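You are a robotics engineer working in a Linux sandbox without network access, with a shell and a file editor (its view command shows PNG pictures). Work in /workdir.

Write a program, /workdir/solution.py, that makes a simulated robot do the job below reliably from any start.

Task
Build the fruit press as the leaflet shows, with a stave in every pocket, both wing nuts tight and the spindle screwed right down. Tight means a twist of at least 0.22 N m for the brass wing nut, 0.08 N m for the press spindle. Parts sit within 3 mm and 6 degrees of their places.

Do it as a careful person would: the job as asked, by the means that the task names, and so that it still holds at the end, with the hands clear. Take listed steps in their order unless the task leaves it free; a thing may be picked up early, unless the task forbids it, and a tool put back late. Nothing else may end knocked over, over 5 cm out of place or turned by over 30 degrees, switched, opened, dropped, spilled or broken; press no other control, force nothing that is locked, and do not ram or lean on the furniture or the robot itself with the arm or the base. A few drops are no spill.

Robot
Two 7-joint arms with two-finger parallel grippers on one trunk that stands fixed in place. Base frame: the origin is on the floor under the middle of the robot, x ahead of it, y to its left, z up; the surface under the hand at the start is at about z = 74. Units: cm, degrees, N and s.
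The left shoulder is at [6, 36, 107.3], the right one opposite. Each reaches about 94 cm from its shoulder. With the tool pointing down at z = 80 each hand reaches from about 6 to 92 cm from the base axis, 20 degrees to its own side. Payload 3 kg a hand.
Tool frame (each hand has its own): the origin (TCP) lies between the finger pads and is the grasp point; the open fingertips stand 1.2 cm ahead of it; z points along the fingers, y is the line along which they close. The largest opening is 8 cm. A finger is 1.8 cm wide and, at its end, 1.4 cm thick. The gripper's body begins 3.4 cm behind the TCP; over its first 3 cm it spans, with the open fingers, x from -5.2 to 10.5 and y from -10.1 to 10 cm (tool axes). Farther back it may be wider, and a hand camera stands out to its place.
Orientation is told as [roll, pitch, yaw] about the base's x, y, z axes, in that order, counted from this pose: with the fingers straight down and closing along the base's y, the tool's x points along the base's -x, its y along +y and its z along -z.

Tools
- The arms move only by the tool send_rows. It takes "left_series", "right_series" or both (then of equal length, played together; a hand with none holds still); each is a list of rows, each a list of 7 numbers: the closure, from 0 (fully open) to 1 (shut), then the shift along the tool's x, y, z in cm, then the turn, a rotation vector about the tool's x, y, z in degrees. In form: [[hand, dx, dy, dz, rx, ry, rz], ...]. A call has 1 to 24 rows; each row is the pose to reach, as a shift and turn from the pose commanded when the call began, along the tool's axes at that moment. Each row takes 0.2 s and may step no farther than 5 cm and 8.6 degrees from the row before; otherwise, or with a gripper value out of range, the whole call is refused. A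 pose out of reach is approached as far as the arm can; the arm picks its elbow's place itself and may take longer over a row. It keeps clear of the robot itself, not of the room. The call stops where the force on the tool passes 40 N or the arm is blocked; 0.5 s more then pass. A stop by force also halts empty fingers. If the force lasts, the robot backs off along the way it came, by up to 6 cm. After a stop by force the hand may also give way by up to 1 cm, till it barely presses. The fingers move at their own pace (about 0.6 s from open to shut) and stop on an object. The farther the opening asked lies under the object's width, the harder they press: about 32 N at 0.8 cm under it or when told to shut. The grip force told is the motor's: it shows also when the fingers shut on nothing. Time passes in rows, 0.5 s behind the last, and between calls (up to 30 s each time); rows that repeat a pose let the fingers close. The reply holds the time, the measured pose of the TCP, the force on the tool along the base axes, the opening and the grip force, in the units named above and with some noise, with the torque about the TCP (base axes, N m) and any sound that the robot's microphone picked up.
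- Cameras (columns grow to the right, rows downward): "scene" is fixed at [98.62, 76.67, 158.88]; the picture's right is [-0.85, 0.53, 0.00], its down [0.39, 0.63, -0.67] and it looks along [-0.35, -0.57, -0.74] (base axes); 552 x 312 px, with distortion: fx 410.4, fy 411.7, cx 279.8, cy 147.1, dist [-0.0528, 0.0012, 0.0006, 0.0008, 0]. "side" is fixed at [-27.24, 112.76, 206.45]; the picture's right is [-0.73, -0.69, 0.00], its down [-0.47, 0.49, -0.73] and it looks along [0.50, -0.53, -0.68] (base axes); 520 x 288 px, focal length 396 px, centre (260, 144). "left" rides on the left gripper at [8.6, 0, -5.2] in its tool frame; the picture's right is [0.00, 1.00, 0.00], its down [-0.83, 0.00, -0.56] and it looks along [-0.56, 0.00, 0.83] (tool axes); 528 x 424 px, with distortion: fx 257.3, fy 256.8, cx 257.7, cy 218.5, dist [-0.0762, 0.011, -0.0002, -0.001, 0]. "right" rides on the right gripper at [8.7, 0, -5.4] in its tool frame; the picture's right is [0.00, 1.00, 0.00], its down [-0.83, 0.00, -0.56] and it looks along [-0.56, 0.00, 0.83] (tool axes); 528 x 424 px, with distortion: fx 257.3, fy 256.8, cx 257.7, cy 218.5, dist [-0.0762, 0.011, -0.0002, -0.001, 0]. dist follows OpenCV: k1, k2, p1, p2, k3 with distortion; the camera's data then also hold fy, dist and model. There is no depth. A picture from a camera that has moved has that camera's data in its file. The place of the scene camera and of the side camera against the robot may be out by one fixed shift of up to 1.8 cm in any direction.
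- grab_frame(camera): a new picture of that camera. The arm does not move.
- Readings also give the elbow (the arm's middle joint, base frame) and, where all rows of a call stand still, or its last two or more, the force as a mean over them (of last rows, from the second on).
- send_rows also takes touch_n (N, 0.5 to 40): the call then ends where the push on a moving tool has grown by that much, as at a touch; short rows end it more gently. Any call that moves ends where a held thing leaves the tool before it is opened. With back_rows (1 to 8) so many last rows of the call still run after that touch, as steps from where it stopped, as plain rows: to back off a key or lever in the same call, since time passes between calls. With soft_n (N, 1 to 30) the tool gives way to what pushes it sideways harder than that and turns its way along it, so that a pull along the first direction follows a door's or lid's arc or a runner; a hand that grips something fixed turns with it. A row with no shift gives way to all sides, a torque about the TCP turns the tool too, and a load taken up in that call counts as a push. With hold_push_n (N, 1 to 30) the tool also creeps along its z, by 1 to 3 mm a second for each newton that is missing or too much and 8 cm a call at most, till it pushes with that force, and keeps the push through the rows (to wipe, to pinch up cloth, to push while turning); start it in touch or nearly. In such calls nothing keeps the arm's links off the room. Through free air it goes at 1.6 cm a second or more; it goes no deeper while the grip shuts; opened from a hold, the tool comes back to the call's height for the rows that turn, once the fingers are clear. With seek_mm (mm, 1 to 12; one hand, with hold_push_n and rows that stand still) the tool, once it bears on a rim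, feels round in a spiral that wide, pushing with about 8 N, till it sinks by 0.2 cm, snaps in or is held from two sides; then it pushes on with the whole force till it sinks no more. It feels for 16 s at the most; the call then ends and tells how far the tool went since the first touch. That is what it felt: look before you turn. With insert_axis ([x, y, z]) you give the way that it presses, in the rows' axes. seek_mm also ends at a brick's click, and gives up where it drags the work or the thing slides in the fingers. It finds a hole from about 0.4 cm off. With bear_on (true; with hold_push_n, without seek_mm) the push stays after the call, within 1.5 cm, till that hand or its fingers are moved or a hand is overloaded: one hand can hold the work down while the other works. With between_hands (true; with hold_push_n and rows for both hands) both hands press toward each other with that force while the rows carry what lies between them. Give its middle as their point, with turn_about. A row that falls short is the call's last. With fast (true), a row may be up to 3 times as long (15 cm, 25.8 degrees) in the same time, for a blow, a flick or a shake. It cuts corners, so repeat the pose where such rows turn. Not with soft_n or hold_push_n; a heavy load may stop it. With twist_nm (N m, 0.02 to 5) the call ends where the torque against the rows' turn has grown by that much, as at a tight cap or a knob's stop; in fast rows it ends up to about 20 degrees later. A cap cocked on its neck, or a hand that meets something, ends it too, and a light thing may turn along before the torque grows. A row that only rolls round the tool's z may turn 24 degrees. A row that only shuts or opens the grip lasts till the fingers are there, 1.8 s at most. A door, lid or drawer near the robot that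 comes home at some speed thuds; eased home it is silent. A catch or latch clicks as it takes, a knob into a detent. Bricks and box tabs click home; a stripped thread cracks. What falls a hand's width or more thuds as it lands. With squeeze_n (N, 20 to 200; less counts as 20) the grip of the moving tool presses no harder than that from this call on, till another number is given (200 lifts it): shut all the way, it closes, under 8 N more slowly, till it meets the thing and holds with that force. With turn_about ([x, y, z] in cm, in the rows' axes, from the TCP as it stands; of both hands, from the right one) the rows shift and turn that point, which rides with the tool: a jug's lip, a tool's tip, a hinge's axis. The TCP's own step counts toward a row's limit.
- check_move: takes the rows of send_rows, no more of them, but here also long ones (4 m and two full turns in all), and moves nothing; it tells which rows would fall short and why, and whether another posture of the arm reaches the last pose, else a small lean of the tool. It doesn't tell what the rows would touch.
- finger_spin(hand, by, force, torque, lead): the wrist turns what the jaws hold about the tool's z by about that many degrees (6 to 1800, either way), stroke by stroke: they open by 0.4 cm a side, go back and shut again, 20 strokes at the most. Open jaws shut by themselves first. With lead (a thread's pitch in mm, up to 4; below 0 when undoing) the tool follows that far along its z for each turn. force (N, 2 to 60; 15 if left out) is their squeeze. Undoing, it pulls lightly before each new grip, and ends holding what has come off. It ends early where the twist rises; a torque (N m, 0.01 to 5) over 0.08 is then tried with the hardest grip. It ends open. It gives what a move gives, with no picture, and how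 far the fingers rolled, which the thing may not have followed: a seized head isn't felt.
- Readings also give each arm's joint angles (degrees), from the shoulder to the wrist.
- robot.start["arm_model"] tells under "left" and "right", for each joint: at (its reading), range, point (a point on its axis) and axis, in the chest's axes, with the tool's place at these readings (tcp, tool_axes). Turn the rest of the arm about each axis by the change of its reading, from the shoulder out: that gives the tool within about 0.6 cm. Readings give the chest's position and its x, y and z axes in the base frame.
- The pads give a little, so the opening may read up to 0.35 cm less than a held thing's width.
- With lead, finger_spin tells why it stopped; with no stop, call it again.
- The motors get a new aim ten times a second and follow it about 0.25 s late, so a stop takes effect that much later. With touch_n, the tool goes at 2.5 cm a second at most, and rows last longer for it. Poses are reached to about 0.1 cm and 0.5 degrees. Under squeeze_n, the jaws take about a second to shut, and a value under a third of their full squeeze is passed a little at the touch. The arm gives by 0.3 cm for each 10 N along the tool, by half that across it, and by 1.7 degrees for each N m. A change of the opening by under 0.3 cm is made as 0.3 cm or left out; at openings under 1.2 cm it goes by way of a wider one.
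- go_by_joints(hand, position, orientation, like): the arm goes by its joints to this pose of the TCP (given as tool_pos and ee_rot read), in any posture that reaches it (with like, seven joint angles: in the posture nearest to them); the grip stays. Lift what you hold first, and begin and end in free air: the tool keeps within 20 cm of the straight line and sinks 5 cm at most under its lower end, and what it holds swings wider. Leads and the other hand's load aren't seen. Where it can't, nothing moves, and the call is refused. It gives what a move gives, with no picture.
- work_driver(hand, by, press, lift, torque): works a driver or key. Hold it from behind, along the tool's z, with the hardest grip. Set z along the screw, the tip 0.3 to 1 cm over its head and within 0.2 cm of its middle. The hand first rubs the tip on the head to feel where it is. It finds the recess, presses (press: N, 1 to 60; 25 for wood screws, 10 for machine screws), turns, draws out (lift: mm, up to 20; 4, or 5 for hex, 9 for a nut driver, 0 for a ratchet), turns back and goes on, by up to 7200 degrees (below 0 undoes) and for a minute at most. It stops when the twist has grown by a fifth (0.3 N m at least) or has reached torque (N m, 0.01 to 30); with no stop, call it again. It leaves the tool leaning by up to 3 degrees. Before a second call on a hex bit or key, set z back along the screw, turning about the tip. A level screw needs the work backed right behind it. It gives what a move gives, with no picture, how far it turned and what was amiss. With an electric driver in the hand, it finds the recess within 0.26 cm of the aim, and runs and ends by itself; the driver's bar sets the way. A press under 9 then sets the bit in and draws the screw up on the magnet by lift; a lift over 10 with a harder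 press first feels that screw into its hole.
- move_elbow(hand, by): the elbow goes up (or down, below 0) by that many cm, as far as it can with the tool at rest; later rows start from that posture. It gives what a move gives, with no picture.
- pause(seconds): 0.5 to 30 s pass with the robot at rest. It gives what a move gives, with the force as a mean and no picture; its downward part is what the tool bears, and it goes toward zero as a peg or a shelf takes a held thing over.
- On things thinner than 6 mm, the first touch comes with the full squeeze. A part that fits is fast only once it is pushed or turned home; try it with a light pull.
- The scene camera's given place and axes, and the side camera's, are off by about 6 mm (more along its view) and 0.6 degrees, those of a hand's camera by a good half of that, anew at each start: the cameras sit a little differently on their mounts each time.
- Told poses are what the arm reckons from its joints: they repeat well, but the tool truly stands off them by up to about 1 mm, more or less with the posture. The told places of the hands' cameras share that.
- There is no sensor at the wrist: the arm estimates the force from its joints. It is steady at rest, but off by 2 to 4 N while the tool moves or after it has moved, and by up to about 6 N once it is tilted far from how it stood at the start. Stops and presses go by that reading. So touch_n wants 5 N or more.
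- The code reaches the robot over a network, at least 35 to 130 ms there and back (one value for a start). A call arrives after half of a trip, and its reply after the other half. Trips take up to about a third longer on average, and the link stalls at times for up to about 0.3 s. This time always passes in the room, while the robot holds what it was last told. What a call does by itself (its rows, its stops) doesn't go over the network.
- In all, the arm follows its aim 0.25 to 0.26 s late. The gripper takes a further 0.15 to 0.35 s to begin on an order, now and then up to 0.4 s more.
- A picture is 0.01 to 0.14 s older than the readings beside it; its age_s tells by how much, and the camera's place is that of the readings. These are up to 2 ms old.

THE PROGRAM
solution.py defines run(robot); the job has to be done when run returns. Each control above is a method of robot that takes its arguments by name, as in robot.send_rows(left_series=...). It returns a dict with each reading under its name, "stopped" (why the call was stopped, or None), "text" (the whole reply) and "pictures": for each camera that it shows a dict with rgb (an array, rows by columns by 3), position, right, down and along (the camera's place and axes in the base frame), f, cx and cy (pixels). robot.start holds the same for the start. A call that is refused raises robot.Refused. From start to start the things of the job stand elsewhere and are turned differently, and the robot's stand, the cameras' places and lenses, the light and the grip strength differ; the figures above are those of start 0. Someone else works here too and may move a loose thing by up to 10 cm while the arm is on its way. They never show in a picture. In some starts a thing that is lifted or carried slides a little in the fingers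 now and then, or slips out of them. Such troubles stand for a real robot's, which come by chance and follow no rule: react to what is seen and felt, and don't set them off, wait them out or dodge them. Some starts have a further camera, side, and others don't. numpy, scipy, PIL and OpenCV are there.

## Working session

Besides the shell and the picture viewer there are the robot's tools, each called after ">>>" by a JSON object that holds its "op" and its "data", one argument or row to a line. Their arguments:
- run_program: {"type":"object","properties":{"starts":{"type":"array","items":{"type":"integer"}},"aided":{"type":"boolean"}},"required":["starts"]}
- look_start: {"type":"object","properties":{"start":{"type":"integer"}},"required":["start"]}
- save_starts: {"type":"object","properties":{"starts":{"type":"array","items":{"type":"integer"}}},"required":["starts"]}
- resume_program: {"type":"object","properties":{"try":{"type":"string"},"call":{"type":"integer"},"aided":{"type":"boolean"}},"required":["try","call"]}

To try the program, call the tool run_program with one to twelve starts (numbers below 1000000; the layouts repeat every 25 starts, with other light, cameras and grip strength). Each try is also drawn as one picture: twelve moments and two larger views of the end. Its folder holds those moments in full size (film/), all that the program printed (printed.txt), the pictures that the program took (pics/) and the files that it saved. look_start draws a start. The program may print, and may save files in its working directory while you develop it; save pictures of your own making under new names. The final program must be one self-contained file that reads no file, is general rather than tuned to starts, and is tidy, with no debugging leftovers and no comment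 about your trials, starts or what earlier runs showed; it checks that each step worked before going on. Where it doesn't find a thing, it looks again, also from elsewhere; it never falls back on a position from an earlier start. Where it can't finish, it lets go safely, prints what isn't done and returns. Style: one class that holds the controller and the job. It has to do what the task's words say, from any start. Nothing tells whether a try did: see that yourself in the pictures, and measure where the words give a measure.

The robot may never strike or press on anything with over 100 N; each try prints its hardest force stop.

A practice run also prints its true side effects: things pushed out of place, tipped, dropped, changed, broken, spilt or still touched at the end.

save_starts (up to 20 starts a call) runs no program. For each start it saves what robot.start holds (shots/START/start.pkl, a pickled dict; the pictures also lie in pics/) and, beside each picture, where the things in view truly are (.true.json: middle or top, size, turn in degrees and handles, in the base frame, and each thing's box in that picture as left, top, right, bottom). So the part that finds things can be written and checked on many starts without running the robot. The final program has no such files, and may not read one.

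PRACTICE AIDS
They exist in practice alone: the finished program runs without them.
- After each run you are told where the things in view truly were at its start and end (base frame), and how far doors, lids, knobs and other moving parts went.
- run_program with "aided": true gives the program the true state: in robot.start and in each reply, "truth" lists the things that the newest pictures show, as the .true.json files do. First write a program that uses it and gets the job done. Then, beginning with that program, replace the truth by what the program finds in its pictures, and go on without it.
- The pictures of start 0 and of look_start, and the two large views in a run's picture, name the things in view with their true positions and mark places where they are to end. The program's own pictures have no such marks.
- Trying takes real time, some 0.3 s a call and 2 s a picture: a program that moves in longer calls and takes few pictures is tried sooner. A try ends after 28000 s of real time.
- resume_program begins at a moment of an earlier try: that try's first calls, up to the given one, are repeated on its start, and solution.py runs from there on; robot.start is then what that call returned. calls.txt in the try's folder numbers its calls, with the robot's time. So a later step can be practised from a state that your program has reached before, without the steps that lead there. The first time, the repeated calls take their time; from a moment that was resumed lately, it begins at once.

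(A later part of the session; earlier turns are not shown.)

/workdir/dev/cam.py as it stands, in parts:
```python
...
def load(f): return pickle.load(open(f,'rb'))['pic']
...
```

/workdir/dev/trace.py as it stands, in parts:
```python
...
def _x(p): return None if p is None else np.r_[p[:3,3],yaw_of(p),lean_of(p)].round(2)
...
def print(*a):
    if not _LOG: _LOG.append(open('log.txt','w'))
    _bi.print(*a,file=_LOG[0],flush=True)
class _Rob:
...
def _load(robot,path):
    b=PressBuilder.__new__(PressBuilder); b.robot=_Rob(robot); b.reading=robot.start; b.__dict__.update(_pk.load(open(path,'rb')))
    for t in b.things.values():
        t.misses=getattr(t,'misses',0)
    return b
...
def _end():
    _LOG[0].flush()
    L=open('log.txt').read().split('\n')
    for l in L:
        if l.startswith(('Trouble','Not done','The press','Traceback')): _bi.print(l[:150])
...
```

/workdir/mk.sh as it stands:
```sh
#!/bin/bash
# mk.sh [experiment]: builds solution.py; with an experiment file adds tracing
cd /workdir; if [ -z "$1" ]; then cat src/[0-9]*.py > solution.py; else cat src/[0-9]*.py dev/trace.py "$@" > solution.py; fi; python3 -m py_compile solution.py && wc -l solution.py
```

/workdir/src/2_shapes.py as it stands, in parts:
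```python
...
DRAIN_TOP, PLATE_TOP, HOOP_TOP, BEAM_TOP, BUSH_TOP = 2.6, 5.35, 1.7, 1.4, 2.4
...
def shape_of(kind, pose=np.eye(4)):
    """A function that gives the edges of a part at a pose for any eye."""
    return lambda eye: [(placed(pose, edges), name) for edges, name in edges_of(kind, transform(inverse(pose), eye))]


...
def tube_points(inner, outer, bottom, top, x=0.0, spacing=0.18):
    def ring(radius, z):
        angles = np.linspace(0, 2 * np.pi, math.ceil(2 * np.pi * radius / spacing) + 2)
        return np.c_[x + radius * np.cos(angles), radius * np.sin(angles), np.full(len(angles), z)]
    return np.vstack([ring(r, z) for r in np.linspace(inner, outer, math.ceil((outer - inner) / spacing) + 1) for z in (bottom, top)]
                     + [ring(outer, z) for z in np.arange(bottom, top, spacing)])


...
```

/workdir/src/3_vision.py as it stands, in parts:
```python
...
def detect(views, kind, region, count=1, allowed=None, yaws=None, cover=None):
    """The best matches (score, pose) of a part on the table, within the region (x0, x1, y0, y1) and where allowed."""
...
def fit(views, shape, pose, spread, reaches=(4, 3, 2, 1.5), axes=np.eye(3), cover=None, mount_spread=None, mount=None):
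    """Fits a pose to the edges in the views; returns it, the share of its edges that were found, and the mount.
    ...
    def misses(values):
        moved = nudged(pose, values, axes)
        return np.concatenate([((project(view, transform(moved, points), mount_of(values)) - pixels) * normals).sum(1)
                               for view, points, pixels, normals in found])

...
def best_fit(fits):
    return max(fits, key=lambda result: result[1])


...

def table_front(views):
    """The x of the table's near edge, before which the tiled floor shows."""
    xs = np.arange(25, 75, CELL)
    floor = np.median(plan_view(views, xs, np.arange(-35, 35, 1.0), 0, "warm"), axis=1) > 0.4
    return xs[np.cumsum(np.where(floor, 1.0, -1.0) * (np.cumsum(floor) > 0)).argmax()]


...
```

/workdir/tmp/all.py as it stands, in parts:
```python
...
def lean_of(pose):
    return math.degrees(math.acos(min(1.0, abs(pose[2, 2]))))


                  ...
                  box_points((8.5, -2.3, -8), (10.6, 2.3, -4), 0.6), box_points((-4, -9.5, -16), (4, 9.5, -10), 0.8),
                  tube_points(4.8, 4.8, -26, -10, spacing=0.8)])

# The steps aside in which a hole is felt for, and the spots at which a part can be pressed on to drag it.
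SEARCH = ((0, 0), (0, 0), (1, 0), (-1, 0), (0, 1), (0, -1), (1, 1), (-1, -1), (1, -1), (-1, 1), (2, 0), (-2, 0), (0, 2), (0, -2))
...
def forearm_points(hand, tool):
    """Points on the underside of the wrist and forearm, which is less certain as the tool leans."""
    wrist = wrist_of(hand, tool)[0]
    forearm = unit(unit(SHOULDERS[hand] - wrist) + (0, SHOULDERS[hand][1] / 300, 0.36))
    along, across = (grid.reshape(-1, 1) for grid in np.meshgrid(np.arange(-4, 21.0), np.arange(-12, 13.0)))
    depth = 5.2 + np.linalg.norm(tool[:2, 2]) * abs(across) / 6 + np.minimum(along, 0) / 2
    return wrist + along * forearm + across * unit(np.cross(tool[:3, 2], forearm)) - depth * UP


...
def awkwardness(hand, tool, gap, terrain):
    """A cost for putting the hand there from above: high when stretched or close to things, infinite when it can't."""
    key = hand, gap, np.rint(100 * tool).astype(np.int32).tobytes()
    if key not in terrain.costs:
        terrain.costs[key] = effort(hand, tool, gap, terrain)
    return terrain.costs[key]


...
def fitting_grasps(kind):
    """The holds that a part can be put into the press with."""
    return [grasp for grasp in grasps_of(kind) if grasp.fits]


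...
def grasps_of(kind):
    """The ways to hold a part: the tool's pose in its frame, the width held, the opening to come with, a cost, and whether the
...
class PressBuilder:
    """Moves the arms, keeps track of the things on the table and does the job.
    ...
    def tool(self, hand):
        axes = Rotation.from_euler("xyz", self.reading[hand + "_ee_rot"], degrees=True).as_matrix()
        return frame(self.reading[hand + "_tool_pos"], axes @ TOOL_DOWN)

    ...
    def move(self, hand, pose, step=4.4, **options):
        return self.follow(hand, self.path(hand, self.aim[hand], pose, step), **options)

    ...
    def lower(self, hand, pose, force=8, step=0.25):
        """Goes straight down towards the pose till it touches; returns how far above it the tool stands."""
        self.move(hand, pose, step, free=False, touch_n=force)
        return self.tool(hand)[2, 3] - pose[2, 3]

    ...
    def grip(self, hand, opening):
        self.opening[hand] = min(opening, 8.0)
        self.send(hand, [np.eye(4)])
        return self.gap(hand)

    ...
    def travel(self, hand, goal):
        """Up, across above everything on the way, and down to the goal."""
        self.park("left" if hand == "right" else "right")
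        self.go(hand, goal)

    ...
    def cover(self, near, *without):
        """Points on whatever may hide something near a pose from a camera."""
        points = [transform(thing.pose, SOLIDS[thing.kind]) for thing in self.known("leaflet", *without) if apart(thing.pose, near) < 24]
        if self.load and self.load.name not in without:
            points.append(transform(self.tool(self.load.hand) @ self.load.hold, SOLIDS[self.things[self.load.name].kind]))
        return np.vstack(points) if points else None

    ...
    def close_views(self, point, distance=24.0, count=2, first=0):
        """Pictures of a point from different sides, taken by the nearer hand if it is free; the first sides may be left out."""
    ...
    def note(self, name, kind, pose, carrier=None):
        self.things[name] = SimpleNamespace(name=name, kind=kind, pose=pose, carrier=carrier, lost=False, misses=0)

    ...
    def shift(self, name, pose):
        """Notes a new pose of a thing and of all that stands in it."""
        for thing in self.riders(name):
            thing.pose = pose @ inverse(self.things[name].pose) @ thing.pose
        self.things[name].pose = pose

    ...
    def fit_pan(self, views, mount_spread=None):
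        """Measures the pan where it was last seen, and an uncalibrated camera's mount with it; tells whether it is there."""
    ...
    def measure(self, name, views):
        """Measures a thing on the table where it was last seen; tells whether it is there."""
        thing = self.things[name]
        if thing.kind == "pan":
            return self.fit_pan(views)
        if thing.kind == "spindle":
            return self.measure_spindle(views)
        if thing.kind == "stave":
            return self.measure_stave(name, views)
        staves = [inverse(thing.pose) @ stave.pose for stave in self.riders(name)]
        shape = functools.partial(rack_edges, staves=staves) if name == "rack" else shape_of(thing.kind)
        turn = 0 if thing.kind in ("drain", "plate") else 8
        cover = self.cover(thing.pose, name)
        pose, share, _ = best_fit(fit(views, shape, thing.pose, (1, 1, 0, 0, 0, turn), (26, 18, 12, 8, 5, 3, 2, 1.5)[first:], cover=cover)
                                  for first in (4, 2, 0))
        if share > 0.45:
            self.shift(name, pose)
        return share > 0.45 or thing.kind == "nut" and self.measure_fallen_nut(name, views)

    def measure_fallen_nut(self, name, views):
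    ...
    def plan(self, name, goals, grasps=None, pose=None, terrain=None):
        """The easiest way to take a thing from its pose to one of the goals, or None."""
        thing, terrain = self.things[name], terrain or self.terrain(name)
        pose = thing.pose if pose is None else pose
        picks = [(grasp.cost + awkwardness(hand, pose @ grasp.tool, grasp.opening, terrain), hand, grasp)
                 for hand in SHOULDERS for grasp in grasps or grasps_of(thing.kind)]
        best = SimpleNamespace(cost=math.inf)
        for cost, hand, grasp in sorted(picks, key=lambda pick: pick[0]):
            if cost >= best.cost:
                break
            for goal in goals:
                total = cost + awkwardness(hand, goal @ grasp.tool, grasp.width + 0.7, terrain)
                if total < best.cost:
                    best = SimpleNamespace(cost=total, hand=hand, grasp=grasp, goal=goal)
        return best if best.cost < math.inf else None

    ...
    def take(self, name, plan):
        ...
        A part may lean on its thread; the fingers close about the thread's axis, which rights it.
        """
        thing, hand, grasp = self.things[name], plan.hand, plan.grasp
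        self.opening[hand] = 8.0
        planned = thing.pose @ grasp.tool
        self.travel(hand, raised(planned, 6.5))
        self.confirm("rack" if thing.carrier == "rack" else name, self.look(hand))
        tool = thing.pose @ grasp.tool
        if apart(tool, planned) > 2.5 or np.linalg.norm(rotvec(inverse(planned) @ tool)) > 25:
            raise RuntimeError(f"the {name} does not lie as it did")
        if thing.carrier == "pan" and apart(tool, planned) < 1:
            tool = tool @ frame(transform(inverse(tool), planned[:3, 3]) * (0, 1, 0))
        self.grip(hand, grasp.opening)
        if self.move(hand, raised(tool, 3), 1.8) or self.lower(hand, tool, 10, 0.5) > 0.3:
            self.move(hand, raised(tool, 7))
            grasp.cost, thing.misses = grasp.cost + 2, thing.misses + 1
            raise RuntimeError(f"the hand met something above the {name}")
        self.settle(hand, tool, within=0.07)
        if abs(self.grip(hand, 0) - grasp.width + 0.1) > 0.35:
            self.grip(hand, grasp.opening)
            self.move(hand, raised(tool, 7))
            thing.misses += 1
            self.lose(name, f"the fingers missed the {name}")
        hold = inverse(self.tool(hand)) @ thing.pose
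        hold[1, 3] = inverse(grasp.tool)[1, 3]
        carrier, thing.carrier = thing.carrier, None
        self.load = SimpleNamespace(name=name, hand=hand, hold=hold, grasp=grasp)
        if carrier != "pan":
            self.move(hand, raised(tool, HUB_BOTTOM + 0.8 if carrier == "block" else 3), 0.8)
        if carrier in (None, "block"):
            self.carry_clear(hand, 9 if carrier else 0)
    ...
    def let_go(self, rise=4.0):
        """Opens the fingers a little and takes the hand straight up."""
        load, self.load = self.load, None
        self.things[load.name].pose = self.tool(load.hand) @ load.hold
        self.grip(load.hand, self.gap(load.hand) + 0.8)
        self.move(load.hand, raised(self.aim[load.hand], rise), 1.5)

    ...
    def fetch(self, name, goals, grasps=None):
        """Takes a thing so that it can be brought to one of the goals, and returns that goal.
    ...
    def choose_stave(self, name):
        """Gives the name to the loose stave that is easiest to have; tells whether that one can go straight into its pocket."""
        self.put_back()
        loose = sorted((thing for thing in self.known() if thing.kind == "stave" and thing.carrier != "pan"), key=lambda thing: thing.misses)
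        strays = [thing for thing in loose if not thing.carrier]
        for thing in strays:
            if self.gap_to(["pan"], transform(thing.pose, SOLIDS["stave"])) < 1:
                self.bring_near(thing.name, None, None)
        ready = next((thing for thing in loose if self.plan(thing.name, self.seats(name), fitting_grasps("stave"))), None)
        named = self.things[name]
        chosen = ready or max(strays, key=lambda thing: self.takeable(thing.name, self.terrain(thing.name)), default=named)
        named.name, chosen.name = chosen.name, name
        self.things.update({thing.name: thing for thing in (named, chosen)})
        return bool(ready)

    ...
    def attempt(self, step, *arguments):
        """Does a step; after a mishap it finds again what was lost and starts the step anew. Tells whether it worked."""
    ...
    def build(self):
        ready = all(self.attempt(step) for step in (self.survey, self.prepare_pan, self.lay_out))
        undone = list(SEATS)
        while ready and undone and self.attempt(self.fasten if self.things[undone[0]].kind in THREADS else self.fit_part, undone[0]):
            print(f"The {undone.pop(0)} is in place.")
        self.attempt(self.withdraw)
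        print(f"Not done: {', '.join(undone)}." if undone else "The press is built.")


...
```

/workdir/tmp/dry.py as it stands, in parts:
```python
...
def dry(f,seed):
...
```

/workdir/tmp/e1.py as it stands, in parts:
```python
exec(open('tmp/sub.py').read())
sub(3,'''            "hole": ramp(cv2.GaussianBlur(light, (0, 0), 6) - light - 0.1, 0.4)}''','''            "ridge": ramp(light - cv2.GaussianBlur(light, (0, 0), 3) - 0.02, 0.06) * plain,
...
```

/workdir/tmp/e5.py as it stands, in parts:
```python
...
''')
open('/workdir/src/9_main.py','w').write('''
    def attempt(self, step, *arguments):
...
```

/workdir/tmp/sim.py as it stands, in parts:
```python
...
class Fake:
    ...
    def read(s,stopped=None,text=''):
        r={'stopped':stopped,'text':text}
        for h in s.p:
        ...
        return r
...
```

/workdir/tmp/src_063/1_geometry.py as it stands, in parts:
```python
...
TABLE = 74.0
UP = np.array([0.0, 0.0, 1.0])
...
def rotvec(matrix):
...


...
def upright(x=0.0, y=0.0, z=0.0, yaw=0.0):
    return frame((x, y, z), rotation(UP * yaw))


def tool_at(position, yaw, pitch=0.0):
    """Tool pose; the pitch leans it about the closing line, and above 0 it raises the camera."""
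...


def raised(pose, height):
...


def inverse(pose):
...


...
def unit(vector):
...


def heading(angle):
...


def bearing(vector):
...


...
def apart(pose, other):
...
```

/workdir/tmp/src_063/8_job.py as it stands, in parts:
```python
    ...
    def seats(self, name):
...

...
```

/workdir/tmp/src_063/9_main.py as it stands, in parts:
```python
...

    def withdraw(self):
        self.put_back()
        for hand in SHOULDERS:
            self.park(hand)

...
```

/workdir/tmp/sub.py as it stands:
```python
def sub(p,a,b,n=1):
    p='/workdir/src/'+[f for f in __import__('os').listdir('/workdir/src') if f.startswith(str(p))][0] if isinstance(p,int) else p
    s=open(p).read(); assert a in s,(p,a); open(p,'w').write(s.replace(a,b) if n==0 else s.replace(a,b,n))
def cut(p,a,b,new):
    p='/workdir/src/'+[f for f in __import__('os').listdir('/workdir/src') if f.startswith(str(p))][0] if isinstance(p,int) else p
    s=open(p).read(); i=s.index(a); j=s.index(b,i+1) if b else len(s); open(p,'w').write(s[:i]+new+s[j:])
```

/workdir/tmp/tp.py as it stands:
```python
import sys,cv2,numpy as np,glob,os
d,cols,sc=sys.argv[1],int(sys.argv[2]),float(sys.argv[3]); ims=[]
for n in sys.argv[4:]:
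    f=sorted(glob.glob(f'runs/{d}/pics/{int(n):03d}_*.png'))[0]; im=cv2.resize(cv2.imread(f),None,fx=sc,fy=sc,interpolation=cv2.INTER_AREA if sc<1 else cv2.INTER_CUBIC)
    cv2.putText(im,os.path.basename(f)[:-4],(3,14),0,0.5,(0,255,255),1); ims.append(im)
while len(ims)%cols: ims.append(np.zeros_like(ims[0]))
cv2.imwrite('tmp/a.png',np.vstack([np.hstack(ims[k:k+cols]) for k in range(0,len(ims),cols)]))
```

```bash
cd /workdir && grep -l "met something" runs/0[4-6]*/log.txt runs/0[56]*/printed.txt 2>/dev/null | while read f; do echo $f $(grep -h "met something" $f | sed 's/Trouble: the hand met something above the //' | tr '\n' ' '); done; cat runs/064_start150/printed.txt | tail -22; sed -n 1,96p src/1_geometry.py | grep -n "^def \|^[A-Z]"
```

```text
runs/042_start30/log.txt hoop.
runs/042_start35/log.txt hoop. plate.
runs/049_start80/log.txt spindle.
runs/059_start123/log.txt beam.
runs/063_start146/log.txt hoop.
runs/059_start123/printed.txt beam.
runs/063_start146/printed.txt hoop.
runs/064_start150/printed.txt spindle. spindle. spindle.
The stave 5 is in place.
The stave 6 is in place.
The stave 7 is in place.
The stave 8 is in place.
The stave 9 is in place.
The stave 10 is in place.
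The stave 11 is in place.
The stave 12 is in place.
The hoop is in place.
The plate is in place.
The beam is in place.
The first nut holds a twist of 0.84 N m.
The first nut is in place.
The second nut holds a twist of 0.69 N m.
The second nut is in place.
Trouble: the hand met something above the spindle.
Trouble: the hand met something above the spindle.
Trouble: the hand met something above the spindle.
Trouble: the spindle slipped out of the fingers.
The spindle holds a twist of 1.15 N m.
The spindle is in place.
The press is built.
3:Lengths are in cm and angles in degrees. A pose is a 4 x 4 matrix. A part's frame has its origin
17:TABLE = 74.0
18:UP = np.array([0.0, 0.0, 1.0])
19:TOOL_DOWN = np.diag([-1.0, 1.0, -1.0])
24:def rotation(vector):
28:def rotvec(matrix):
32:def frame(position=(0, 0, 0), axes=None):
40:def upright(x=0.0, y=0.0, z=0.0, yaw=0.0):
44:def tool_at(position, yaw, pitch=0.0):
49:def raised(pose, height):
53:def inverse(pose):
57:def transform(pose, points):
61:def nudged(pose, step, axes=np.eye(3)):
66:def between(start, end, share):
70:def unit(vector):
74:def heading(angle):
78:def bearing(vector):
82:def yaw_of(pose):
86:def lean_of(pose):
90:def wrapped(angle, period=360):
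94:def apart(pose, other):
```

```bash
cd /workdir && for r in 059_start123 063_start146; do echo == $r; grep -B6 -A8 "met something" runs/$r/log.txt | cut -c1-230; done
```

```text
== 059_start123
The plate is in place.
===== fit_part ('beam',) c 504 t 852.7 v 93
     v94 fit share 0.96 moved [-0.03  0.08  0.  ] [ 0.    0.   -0.04] 
     v94 fit share 0.96 moved [-0.03  0.08  0.  ] [ 0.    0.   -0.03] 
     v94 fit share 0.96 moved [-0.03  0.08  0.  ] [ 0.    0.   -0.03] 
    lower left 0.91 err [ 0.08 -0.05] [0.17 0.1  0.05] c511 t866.6 r [ 72.37 -47.53  76.61  30.7    0.2 ] F[-0.5, -1.2, 0.3] M[0.06, -0.21, -0.24] gap 5.36 stop
Trouble: the hand met something above the beam.
     v95 fit share 0.05 moved [-0.07  0.21  0.  ] [0.   0.   0.58] 
     v95 fit share 0.08 moved [-0.5   0.73  0.  ] [0.  0.  4.7] 
     v95 fit share 0.25 moved [-0.3   1.49  0.  ] [ 0.    0.   -0.03] 
Trouble: the beam is not where it was seen.
     v98 fit share 0.99 moved [-0.04 -0.12  0.  ] [ 0.    0.   -1.44] 
     v98 fit share 0.99 moved [-0.04 -0.12  0.  ] [ 0.    0.   -1.44] 
     v98 fit share 0.99 moved [-0.04 -0.12  0.  ] [ 0.    0.   -1.44] 
     v99 fit share 0.94 moved [0.01 0.04 0.  ] [ 0.    0.   -0.06] 
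== 063_start146
The stave 12 is in place.
===== fit_part ('hoop',) c 396 t 623.5 v 72
     v73 fit share 0.67 moved [-0.08  0.12  0.  ] [0.   0.   0.16] 
     v73 fit share 0.67 moved [-0.07  0.12  0.  ] [0.   0.   0.15] 
     v73 fit share 0.66 moved [-0.07  0.12  0.  ] [0.   0.   0.15] 
    lower left 1.44 err [ 0.01 -0.01] [-0.22 -0.03  0.03] c404 t641.5 r [  76.96  -31.17   76.94 -199.1     0.22] F[-3.2, -0.5, 2.3] M[-0.02, -0.15, 0.03] gap 3.82 stop
Trouble: the hand met something above the hoop.
     v74 fit share 0.00 moved [0. 0. 0.] [0. 0. 0.] 
     v74 fit share 0.00 moved [0. 0. 0.] [0. 0. 0.] 
     v74 fit share 0.05 moved [-3.2  2.   0. ] [ 0.    0.   63.41] 
Trouble: the hoop is not where it was seen.
     v77 fit share 0.88 moved [ 0.07 -0.08  0.  ] [ 0.    0.   -1.29] 
     v77 fit share 0.86 moved [ 0.07 -0.08  0.  ] [ 0.    0.   -1.29] 
     v77 fit share 0.88 moved [ 0.07 -0.08  0.  ] [ 0.    0.   -1.29] 
     v78 fit share 0.70 moved [-0.    0.02  0.  ] [0.   0.   0.09] 
```

```bash
cd /workdir && cat > tmp/e2.py <<'EOF'
exec(open('tmp/sub.py').read())
sub(3,'''def table_front(views):''','''def stands_out(views, kind, pose):
    """Whether the pictures show a part's pattern where it would lie on the table at a pose."""
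    x, y = pose[:2, 3]
    return detect(views, kind, (x - 0.5, x + 0.6, y - 0.5, y + 0.6))[0][0] > 0.25


def table_front(views):''')
sub(6,'''        """Measures a thing on the table where it was last seen; tells whether it is there."""
''','''        """Measures a thing on the table where it was last seen; tells whether it is there.

        The drain has no colour of its own, and the table's grain could pass for its edges, so its pattern is checked as well.
        """
''')
sub(6,'''        if share > 0.45:
            self.shift(name, pose)
        return share > 0.45 or thing.kind == "nut" and self.measure_fallen_nut(name, views)''','''        there = share > 0.45 and (name != "drain" or pose[2, 3] > TABLE + 1 or stands_out(views, name, pose))
        if there:
            self.shift(name, pose)
        return there or thing.kind == "nut" and self.measure_fallen_nut(name, views)''')
sub(6,'lost=False, misses=0)','lost=False, misses=[])')
sub(4,'''                  tube_points(4.8, 4.8, -26, -10, spacing=0.8)])
''','''                  tube_points(4.8, 4.8, -26, -10, spacing=0.8)])
BOWL = np.array([r * heading(angle) - UP * math.sqrt(1 - r * r) for r in np.linspace(0.3, 1, 8) for angle in range(0, 360, 8)])
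''')
sub(4,'''    """Points on the underside of the wrist and forearm, which is less certain as the tool leans."""''','''    """Points on the underside of the wrist and forearm, whose place is less certain as the tool leans, above all sideways."""''')
sub(4,'''    return wrist + along * forearm + across * unit(np.cross(tool[:3, 2], forearm)) - depth * UP
''','''    radius = 6 + 12 * abs(tool[:3, 2] @ heading(bearing(wrist - SHOULDERS[hand]) + 90))
    return wrist + np.vstack([along * forearm + across * unit(np.cross(tool[:3, 2], forearm)) - depth * UP, BOWL * (radius, radius, 5.2)])
''')
sub(7,'''        """The easiest way to take a thing from its pose to one of the goals, or None."""
        thing, terrain = self.things[name], terrain or self.terrain(name)
        pose = thing.pose if pose is None else pose
        picks = [(grasp.cost + awkwardness(hand, pose @ grasp.tool, grasp.opening, terrain), hand, grasp)
                 for hand in SHOULDERS for grasp in grasps or grasps_of(thing.kind)]
''','''        """The easiest way to take a thing from its pose to one of the goals, or None; ways like those that failed come last."""
        thing, terrain = self.things[name], terrain or self.terrain(name)
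        pose = thing.pose if pose is None else pose
        picks = [(grasp.cost + awkwardness(hand, pose @ grasp.tool, grasp.opening, terrain)
                  + 8 * sum(hand == other and alike(pose @ grasp.tool, tool) for other, tool in thing.misses), hand, grasp)
                 for hand in SHOULDERS for grasp in grasps or grasps_of(thing.kind)]
''')
sub(7,'''        if apart(tool, planned) > 2.5 or np.linalg.norm(rotvec(inverse(planned) @ tool)) > 25:''','''        if not alike(tool, planned):''')
sub(7,'''            grasp.cost, thing.misses = grasp.cost + 2, thing.misses + 1
''','''            thing.misses.append((hand, tool))
''')
sub(7,'''            thing.misses += 1
''','''            thing.misses.append((hand, tool))
''')
sub(8,'key=lambda thing: thing.misses)','key=lambda thing: len(thing.misses))')
open('src/1_geometry.py','a').write('''

def alike(pose, other):
    return apart(pose, other) < 2.5 and np.linalg.norm(rotvec(inverse(pose) @ other)) < 25
''')
sub('dev/trace.py',"t.misses=getattr(t,'misses',0)","t.misses=[]")
EOF
python3 tmp/e2.py; tail -12 src/1_geometry.py; head -5 src/2_shapes.py; grep -n "alike" src/*.py; cat tmp/dry.py
```

```text
def wrapped(angle, period=360):
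    return (angle + period / 2) % period - period / 2


def apart(pose, other):
    return float(np.linalg.norm(pose[:2, 3] - other[:2, 3]))



def alike(pose, other):
    return apart(pose, other) < 2.5 and np.linalg.norm(rotvec(inverse(pose) @ other)) < 25

# ---------------------------------------------------------------- the parts

POST, POST_SHOULDER, POST_TIP = 11.0, 13.2, 15.4
PAN_FLOOR, PAN_RIM, POCKET_RADIUS = 3.0, 4.6, 5.25
src/1_geometry.py:99:def alike(pose, other):
src/3_vision.py:131:def carve(views, name, region, cover, alike, cell):
src/3_vision.py:134:    Two pictures must show the colour there, other than on the things that are alike, and none may show another.
src/3_vision.py:142:        support, veto = support + shown * colour * unobstructed(view, points, alike, -100), veto + shown * (1 - colour)
src/3_vision.py:146:def detect_staves(views, region, cover, alike, count=3, cell=0.5):
src/3_vision.py:148:    points, solid = carve(views, "wood", region, cover, alike, cell)
src/6_eyes.py:91:            alike = np.vstack([points for other, points in solids.items() if self.things[other].kind in ("stave", "plate", "nut")])
src/6_eyes.py:92:            return [pose for score, pose in detect_staves(views, region, np.vstack(list(solids.values())), alike) if score > 0.1]
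src/7_handling.py:8:                  + 8 * sum(hand == other and alike(pose @ grasp.tool, tool) for other, tool in thing.misses), hand, grasp)
src/7_handling.py:36:        if not alike(tool, planned):
# dry run of the planning from the state after prepare_pan
exec(open('/workdir/dev/off.py').read())
def dry(f,seed):
    rng=np.random.default_rng(seed)
    b=PressBuilder.__new__(PressBuilder); b.__dict__.update(pickle.load(open(f,'rb'))); log=[]
    for t in b.things.values(): t.misses=0
    def take(name,plan):
        b.things[name].carrier=None; b.load=SimpleNamespace(name=name,hand=plan.hand,hold=inverse(plan.grasp.tool),grasp=plan.grasp)
    def set_down(goal):
        n=b.load.name; log.append(f'move {n} {b.things[n].pose[:2,3].round()}->{goal[:2,3].round()}'); b.things[n].pose=goal; b.load=None
    def drag(name):
        p=b.plan_drag(name); log.append(f'DRAG {name} {None if p is None else p[2].round()}')
        if p is None: raise RuntimeError('boxed')
        b.shift(name,frame(p[2])@b.things[name].pose)
    def stand(name,base,goals,depth,full):
        g=b.fetch(name,goals); b.load=None; b.note(name,b.things[name].kind,raised(g,depth-full),base); log.append('stand '+base)
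    b.take,b.set_down,b.drag_clear,b.stand=take,set_down,drag,stand
    try:
        b.lay_out(); log.append('|')
        for name in SEATS:
            th=b.things[name]
            if th.kind=='stave':
                b.note(name,'stave',b.seats(name)[0],'pan'); continue
            if seed and rng.random()<0.5 and not th.carrier and (name!='spindle' or lean_of(th.pose)>45):
                T=b.terrain(name)
                for _ in range(30):
                    p=th.pose.copy(); c=p[:3,3]*(1,1,0); q=frame(c+rng.uniform(3,10)*heading(rng.uniform(0,360)))@upright(yaw=rng.uniform(-90,90))@frame(-c)@p
                    P=transform(q,SOLIDS[th.kind])
                    if T.distance[cells(P)].min()>0.8 and P[:,0].min()>b.front and P[:,1].min()>b.sides[0] and P[:,1].max()<b.sides[1]:
                        th.pose=q; log.append(f'[{name} at {q[:2,3].round()}]'); break
            pickle.dump({k:v for k,v in b.__dict__.items() if not callable(v)},open(f'tmp/dry_{os.getpid()}.pkl','wb'))
            if name=='spindle' and lean_of(th.pose)>45: stand(name,'pan',b.spindle_seats('pan',SPINDLE_FOOT),SPINDLE_FOOT,THREAD_DEPTH)
            g=b.fetch(name,b.seats(name),fitting_grasps(th.kind)); b.load=None; b.note(name,th.kind,g,'pan')
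    except RuntimeError as e:
        log.append('FAIL '+str(e)); os.rename(f'tmp/dry_{os.getpid()}.pkl',f'tmp/fail_{f.split("/")[1]}_{seed}.pkl')
    return log

a,z=map(int,sys.argv[1:3])
for seed in range(a,z):
  for f in sys.argv[3:]:
    t=time.time(); l=dry(f,seed and seed*1000+int(f.split('start')[1].split('/')[0])); print(f.split('/')[1],seed,f'{time.time()-t:.0f}s','; '.join(l),flush=True)
```

```bash
cd /workdir && python3 - <<'EOF'
exec(open('tmp/sub.py').read())
sub(1,'''



def alike(pose, other):
    return apart(pose, other) < 2.5 and np.linalg.norm(rotvec(inverse(pose) @ other)) < 25
''','''


def resembles(pose, other):
    return apart(pose, other) < 2.5 and np.linalg.norm(rotvec(inverse(pose) @ other)) < 25

''')
sub(7,'alike(','resembles(',0)
sub('tmp/dry.py','t.misses=0','t.misses=[]')
EOF
./mk.sh; time (head -n 12 tmp/states.txt | xargs python3 tmp/dry.py 0 3 > tmp/d1.txt & sleep 1; tail -n +13 tmp/states.txt | xargs python3 tmp/dry.py 0 3 > tmp/d2.txt; wait); cat tmp/d1.txt tmp/d2.txt | wc -l; grep -h "FAIL" tmp/d1.txt tmp/d2.txt | cut -c1-260; grep -h " 0 [0-9]*s" tmp/d1.txt tmp/d2.txt | cut -c1-200
```

```text
1929 solution.py
75
061_start131 2 21s |; [drain at [92. 18.]]; DRAG drain None; FAIL boxed
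061_start136 2 31s |; move drain [92. 35.]->[72. 60.]; [hoop at [ 90. -19.]]; [plate at [97. 57.]]; DRAG plate None; FAIL boxed
059_start118 1 18s |; [drain at [93. 19.]]; DRAG drain None; FAIL boxed
059_start125 0 4s |; move spindle [54.  0.]->[74. -6.]; stand pan
061_start126 0 4s |; move hoop [ 87. -18.]->[ 83. -17.]; stand pan
061_start127 0 11s move spindle [ 53. -10.]->[ 59. -51.]; |; move plate [87. 50.]->[74. 51.]; stand pan
061_start128 0 4s |; move spindle [ 49. -27.]->[ 55. -43.]; stand pan
061_start129 0 4s |; move spindle [54. -8.]->[ 68. -22.]; stand pan
061_start130 0 4s |; move spindle [47. -9.]->[ 60. -20.]; stand pan
061_start131 0 21s |; DRAG drain [-10.   3.   0.]; move plate [89. 49.]->[71. 58.]
061_start132 0 6s |; move spindle [ 47. -11.]->[ 61. -27.]; stand pan
061_start133 0 7s |; DRAG beam [-7.  0.  0.]; move spindle [64. -8.]->[ 70. -33.]; stand pan
061_start134 0 4s |; move spindle [ 53. -27.]->[ 61. -46.]; stand pan
059_start135 0 15s |; move plate [89. 50.]->[71. 63.]; move spindle [ 62. -24.]->[ 73. -38.]; stand pan
061_start136 0 24s |; move drain [92. 35.]->[72. 60.]; DRAG plate [-10.  -3.   0.]; stand pan
061_start137 0 10s |; move plate [90. 50.]->[67. 71.]; move spindle [58. -4.]->[ 66. -26.]; stand pan
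058_start113 0 17s |; move drain [86. -6.]->[ 70. -15.]; move plate [94. 38.]->[70. 62.]; move spindle [ 54. -19.]->[ 59. -38.]; stand pan
059_start139 0 10s |; move plate [90. 47.]->[72. 58.]; stand pan
058_start115 0 4s |; move spindle [ 59. -21.]->[ 66. -41.]; stand pan
059_start116 0 11s |; move drain [86.  4.]->[74. 51.]
059_start117 0 4s |; move spindle [51. -4.]->[ 70. -29.]; stand pan
059_start118 0 11s |; move plate [88. 36.]->[75. 52.]; move spindle [ 52. -29.]->[ 69. -47.]; stand pan
059_start119 0 7s |; move spindle [ 67. -10.]->[ 65. -38.]; stand pan
061_start120 0 25s |; move drain [90. 15.]->[71. 62.]; move plate [92. 30.]->[71. 59.]; stand pan
059_start121 0 5s |; stand pan
059_start122 0 5s |; move spindle [63. -3.]->[ 69. -31.]; stand pan
059_start123 0 3s |; stand pan
059_start124 0 5s |; move spindle [ 62. -10.]->[ 67. -37.]; stand pan
real	6m39.350s
user	8m16.964s
sys	0m7.454s
```

```bash
cd /workdir && python3 - <<'EOF'
exec(open('tmp/sub.py').read())
sub(9,'''    def withdraw(self):''','''    def look_over(self):
        """Checks that the hoop, which nothing holds down, has not been knocked off the staves since it was put on."""
        hoop = self.things["hoop"]
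        views = self.close_views(hoop.pose[:3, 3], 26, 3)
        self.fit_pan(views)
        pose, share, _ = fit(views, shape_of("hoop"), hoop.pose, (0.5, 0.5, 0.3, 3, 3, 5), (12, 8, 5, 3, 2), cover=self.cover(hoop.pose, "hoop"))
        if share < 0.45 or apart(pose, hoop.pose) > 0.35 or lean_of(pose) > 6:
            raise RuntimeError("the hoop does not sit right")

    def withdraw(self):''') if 'def withdraw' in open('src/9_main.py').read() else print('not in 9')
EOF
cat src/9_main.py | head -30; ls runs/063_start140/v*.pkl | tail -8; grep -n "=====" runs/063_start140/log.txt | tail -4; ls runs/064_start150/pics | tail -12
```

```text
    def attempt(self, step, *arguments):
        """Does a step; after a mishap it finds again what was lost and starts the step anew. Tells whether it worked."""
        for tries in range(9):
            try:
                for hand in SHOULDERS:
                    if self.swivel(hand) > 75:
                        self.park(hand)
                if tries % 4 == 3:
                    self.put_back()
                for name in [name for name, thing in self.things.items() if thing.lost and tries]:
                    self.find(name)
                step(*arguments)
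                return True
            except (RuntimeError, self.robot.Refused) as trouble:
                print(f"Trouble: {trouble}.")
        return False

    def look_over(self):
        """Checks that the hoop, which nothing holds down, has not been knocked off the staves since it was put on."""
        hoop = self.things["hoop"]
        views = self.close_views(hoop.pose[:3, 3], 26, 3)
        self.fit_pan(views)
        pose, share, _ = fit(views, shape_of("hoop"), hoop.pose, (0.5, 0.5, 0.3, 3, 3, 5), (12, 8, 5, 3, 2), cover=self.cover(hoop.pose, "hoop"))
        if share < 0.45 or apart(pose, hoop.pose) > 0.35 or lean_of(pose) > 6:
            raise RuntimeError("the hoop does not sit right")

    def withdraw(self):
        self.put_back()
        for hand in SHOULDERS:
runs/063_start140/v083_right.pkl
runs/063_start140/v084_right.pkl
runs/063_start140/v085_right.pkl
runs/063_start140/v086_left.pkl
runs/063_start140/v087_right.pkl
runs/063_start140/v088_right.pkl
runs/063_start140/v089_right.pkl
runs/063_start140/v090_left.pkl
416:===== fasten ('first nut',) c 464 t 726.6 v 81
507:===== fasten ('second nut',) c 578 t 934.3 v 83
579:===== fasten ('spindle',) c 671 t 1110.6 v 85
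704:===== withdraw () c 812 t 1364.5 v 90
807_right.json
807_right.png
811_left.json
811_left.png
816_right.json
816_right.png
831_left.json
831_left.png
841_left.json
841_left.png
851_left.json
851_left.png
```

```bash
cd /workdir && python3 tmp/tp.py 064_start150 2 1.5 816 851; ls runs/064_start150 runs/064_start150/film; cat dev/x4.py; cat dev/x17.py
```

```text
runs/064_start150:
calls.txt
film
film.png
pics
printed.txt
solution.py

runs/064_start150/film:
00_0s.png
01_66s.png
02_105s.png
03_174s.png
04_274s.png
05_380s.png
06_592s.png
07_768s.png
08_952s.png
09_1170s.png
10_1367s.png
11_1613s.png
def run(robot):
    try: PressBuilder(_Rob(robot)).build()
    except Exception: print(_tb.format_exc())
    _end()
def run(robot):
    try:
        b=PressBuilder(_Rob(robot)); b.build()
        print('=== RECHECK')
        for name in ("first nut","second nut","spindle"):
            th=b.things[name]
            if th.carrier!='pan': continue
            try:
                y0=yaw_of(th.pose)
                if th.kind=='nut': th.pose=th.pose@upright(yaw=32)
                views=b.close_views(th.pose[:3,3]+UP*(1 if th.kind=='nut' else 6),18,2); ok=b.measure(name,views)
                lag=wrapped(yaw_of(th.pose)-y0,180)
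                back=31 if th.kind=='nut' else 0
                T=b.terrain(name); opts=[]
                for h in SHOULDERS:
                    for g in grasps_of(th.kind)[:2]:
                        t=th.pose@upright(yaw=back)@g.tool
                        opts.append((awkwardness(h,t,4.5,T)+5*(h=='left')+99*(abs(wrist_of(h,t)[1])>115),h,t))
                c,hand,tool=min(opts,key=lambda o:o[0])
                b.opening[hand]=4.5; b.travel(hand,raised(tool,3)); b.lower(hand,tool,10,0.5); R=[]
                for amp in (2,4,6,8,10,13):
                    b.settle(hand,tool,within=0.08); gap=b.grip(hand,0); b.roll(hand,-amp,2); b.send(hand,[np.eye(4)]*2)
                    tq,w=b.reading[hand+'_torque'][2],b.tool(hand); b.grip(hand,4.5)
                    d=tq-b.reading[hand+'_torque'][2]; sp=rotvec(inverse(w)@b.tool(hand))[2]/ARM_GIVE
                    print('   BACK',name,amp,gap,round(d,2),round(sp,2)); R.append(f'{-d:.2f}')
                    if -d>(0.26 if th.kind=='nut' else 0.12): break
                b.move(hand,raised(b.aim[hand],5)); _bi.print('RECHECK',name,ok,f'lag {lag:.0f} z-home {th.pose[2,3]-TABLE-THREADS[th.kind].home:.2f} back',' '.join(R))
            except Exception as e: _bi.print('RECHECK',name,'failed',repr(e)); b.load=None
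        b.withdraw()
    except Exception: print(_tb.format_exc())
    _end()
```

View /workdir/tmp/a.png

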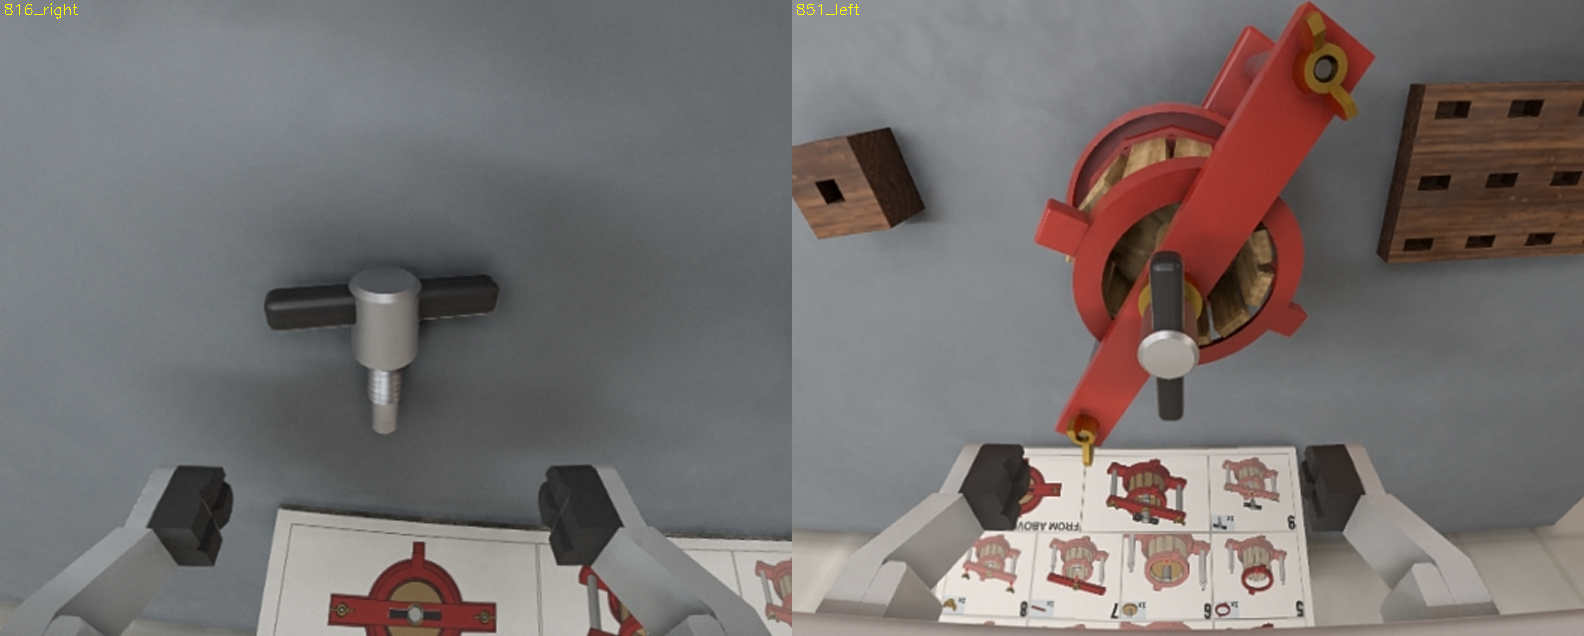

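```bash
cd /workdir && python3 - <<'EOF'
exec(open('tmp/sub.py').read())
cut(9,'    def look_over(self):','    def withdraw(self):','')
open('src/8_job.py','a').write('''
    def check_hoop(self):
        """Nothing holds the hoop down: if it has been knocked askew since it was put on, it is set right by a lug."""
        hoop = self.things["hoop"]
        views = self.close_views(hoop.pose[:3, 3], 26)
        self.fit_pan(views)
        seat, cover = max(self.seats("hoop"), key=lambda seat: seat[:3, 0] @ hoop.pose[:3, 0]), self.cover(hoop.pose, "hoop")
        pose, share, _ = best_fit(fit(views, shape_of("hoop"), seat, (1, 1, 1, 8, 8, 8), (24, 18, 13, 9, 7, 5, 3, 2)[first:], cover=cover)
                                  for first in (5, 2, 0))
        if share < 0.5:
            raise RuntimeError("the hoop is not seen on the staves")
        if apart(pose, seat) > 0.35 or lean_of(pose) > 4:
            self.note("hoop", "hoop", pose, "pan")
            self.fetch("hoop", [seat], fitting_grasps("hoop"))
            hand, tool = self.load.hand, seat @ inverse(self.load.hold)
            self.move(hand, raised(tool, 0.5), 0.2, free=False, touch_n=15)
            self.lower(hand, raised(self.aim[hand], -0.8))
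            self.let_go()
            self.note("hoop", "hoop", seat, "pan")
            raise RuntimeError("the hoop was askew")
''')
sub(9,'''        self.attempt(self.withdraw)
''','''        if not undone and not self.attempt(self.check_hoop):
            undone.append("hoop")
        self.attempt(self.withdraw)
''')
EOF
cat > dev/x19.py <<'EOF'
def _hoop(b,tag):
    T={t['name']:t for t in b.robot.grab_frame(camera='scene').get('truth') or []}
    h=[t for n,t in T.items() if 'hoop' in n]; p=[t for n,t in T.items() if 'pan' in n]
    if h and p:
        c=np.array(p[0]['centre'])[:2]-1.2*heading(p[0]['yaw']-90)[:2]
        _bi.print('HOOP',tag,'off',round(float(np.linalg.norm(np.array(h[0]['centre'])[:2]-c)),2),'z',h[0]['centre'][2],'tilt',h[0]['tilt'])
def run(robot):
    try:
        b=PressBuilder(_Rob(robot)); b.build(); _hoop(b,'built')
        print('=== KNOCK')
        hp=b.things['hoop'].pose; T=b.terrain('hoop'); opts=[]
        for h in SHOULDERS:
            for s in (0,180):
                for pitch in (0,12,22,32):
                    t=hp@upright(yaw=s)@tool_at((7.9,0,HOOP_TOP+1.3),0,pitch); t2=hp@upright(yaw=s)@tool_at((7.9,0,HOOP_TOP+1.3),180,-pitch)
                    opts+=[(awkwardness(h,raised(x,-1),0.0,T)+pitch/15,h,x) for x in (t,t2)]
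        c,h,t=min(opts,key=lambda o:o[0]); print('knock',c,h,_x(t))
        if c<math.inf:
            b.travel(h,raised(t,2)); b.grip(h,0); b.lower(h,raised(t,-(1.0+int(b.reading['clock']*10)%3*0.6)),12,0.5); b.move(h,raised(t,5)); b.grip(h,8); b.withdraw(); _hoop(b,'knocked')
            r=b.attempt(b.check_hoop); b.withdraw(); _hoop(b,f'after {r}')
    except Exception: print(_tb.format_exc())
    _end()
EOF
./mk.sh dev/x19.py; tail -22 src/8_job.py | head -5; grep -n "def tool_at" -A4 src/1_geometry.py; cp -r src tmp/src_065
```

```text
2059 solution.py
        self.grip(hand, 4.5)
        return (torque - self.reading[hand + "_torque"][2] + rotvec(inverse(wound) @ self.tool(hand))[2] / ARM_GIVE) / 2

    def check_hoop(self):
        """Nothing holds the hoop down: if it has been knocked askew since it was put on, it is set right by a lug."""
44:def tool_at(position, yaw, pitch=0.0):
45-    """Tool pose; the pitch leans it about the closing line, and above 0 it raises the camera."""
46-    return frame(position, rotation(UP * yaw) @ rotation((0, pitch, 0)) @ TOOL_DOWN)
47-
48-
```

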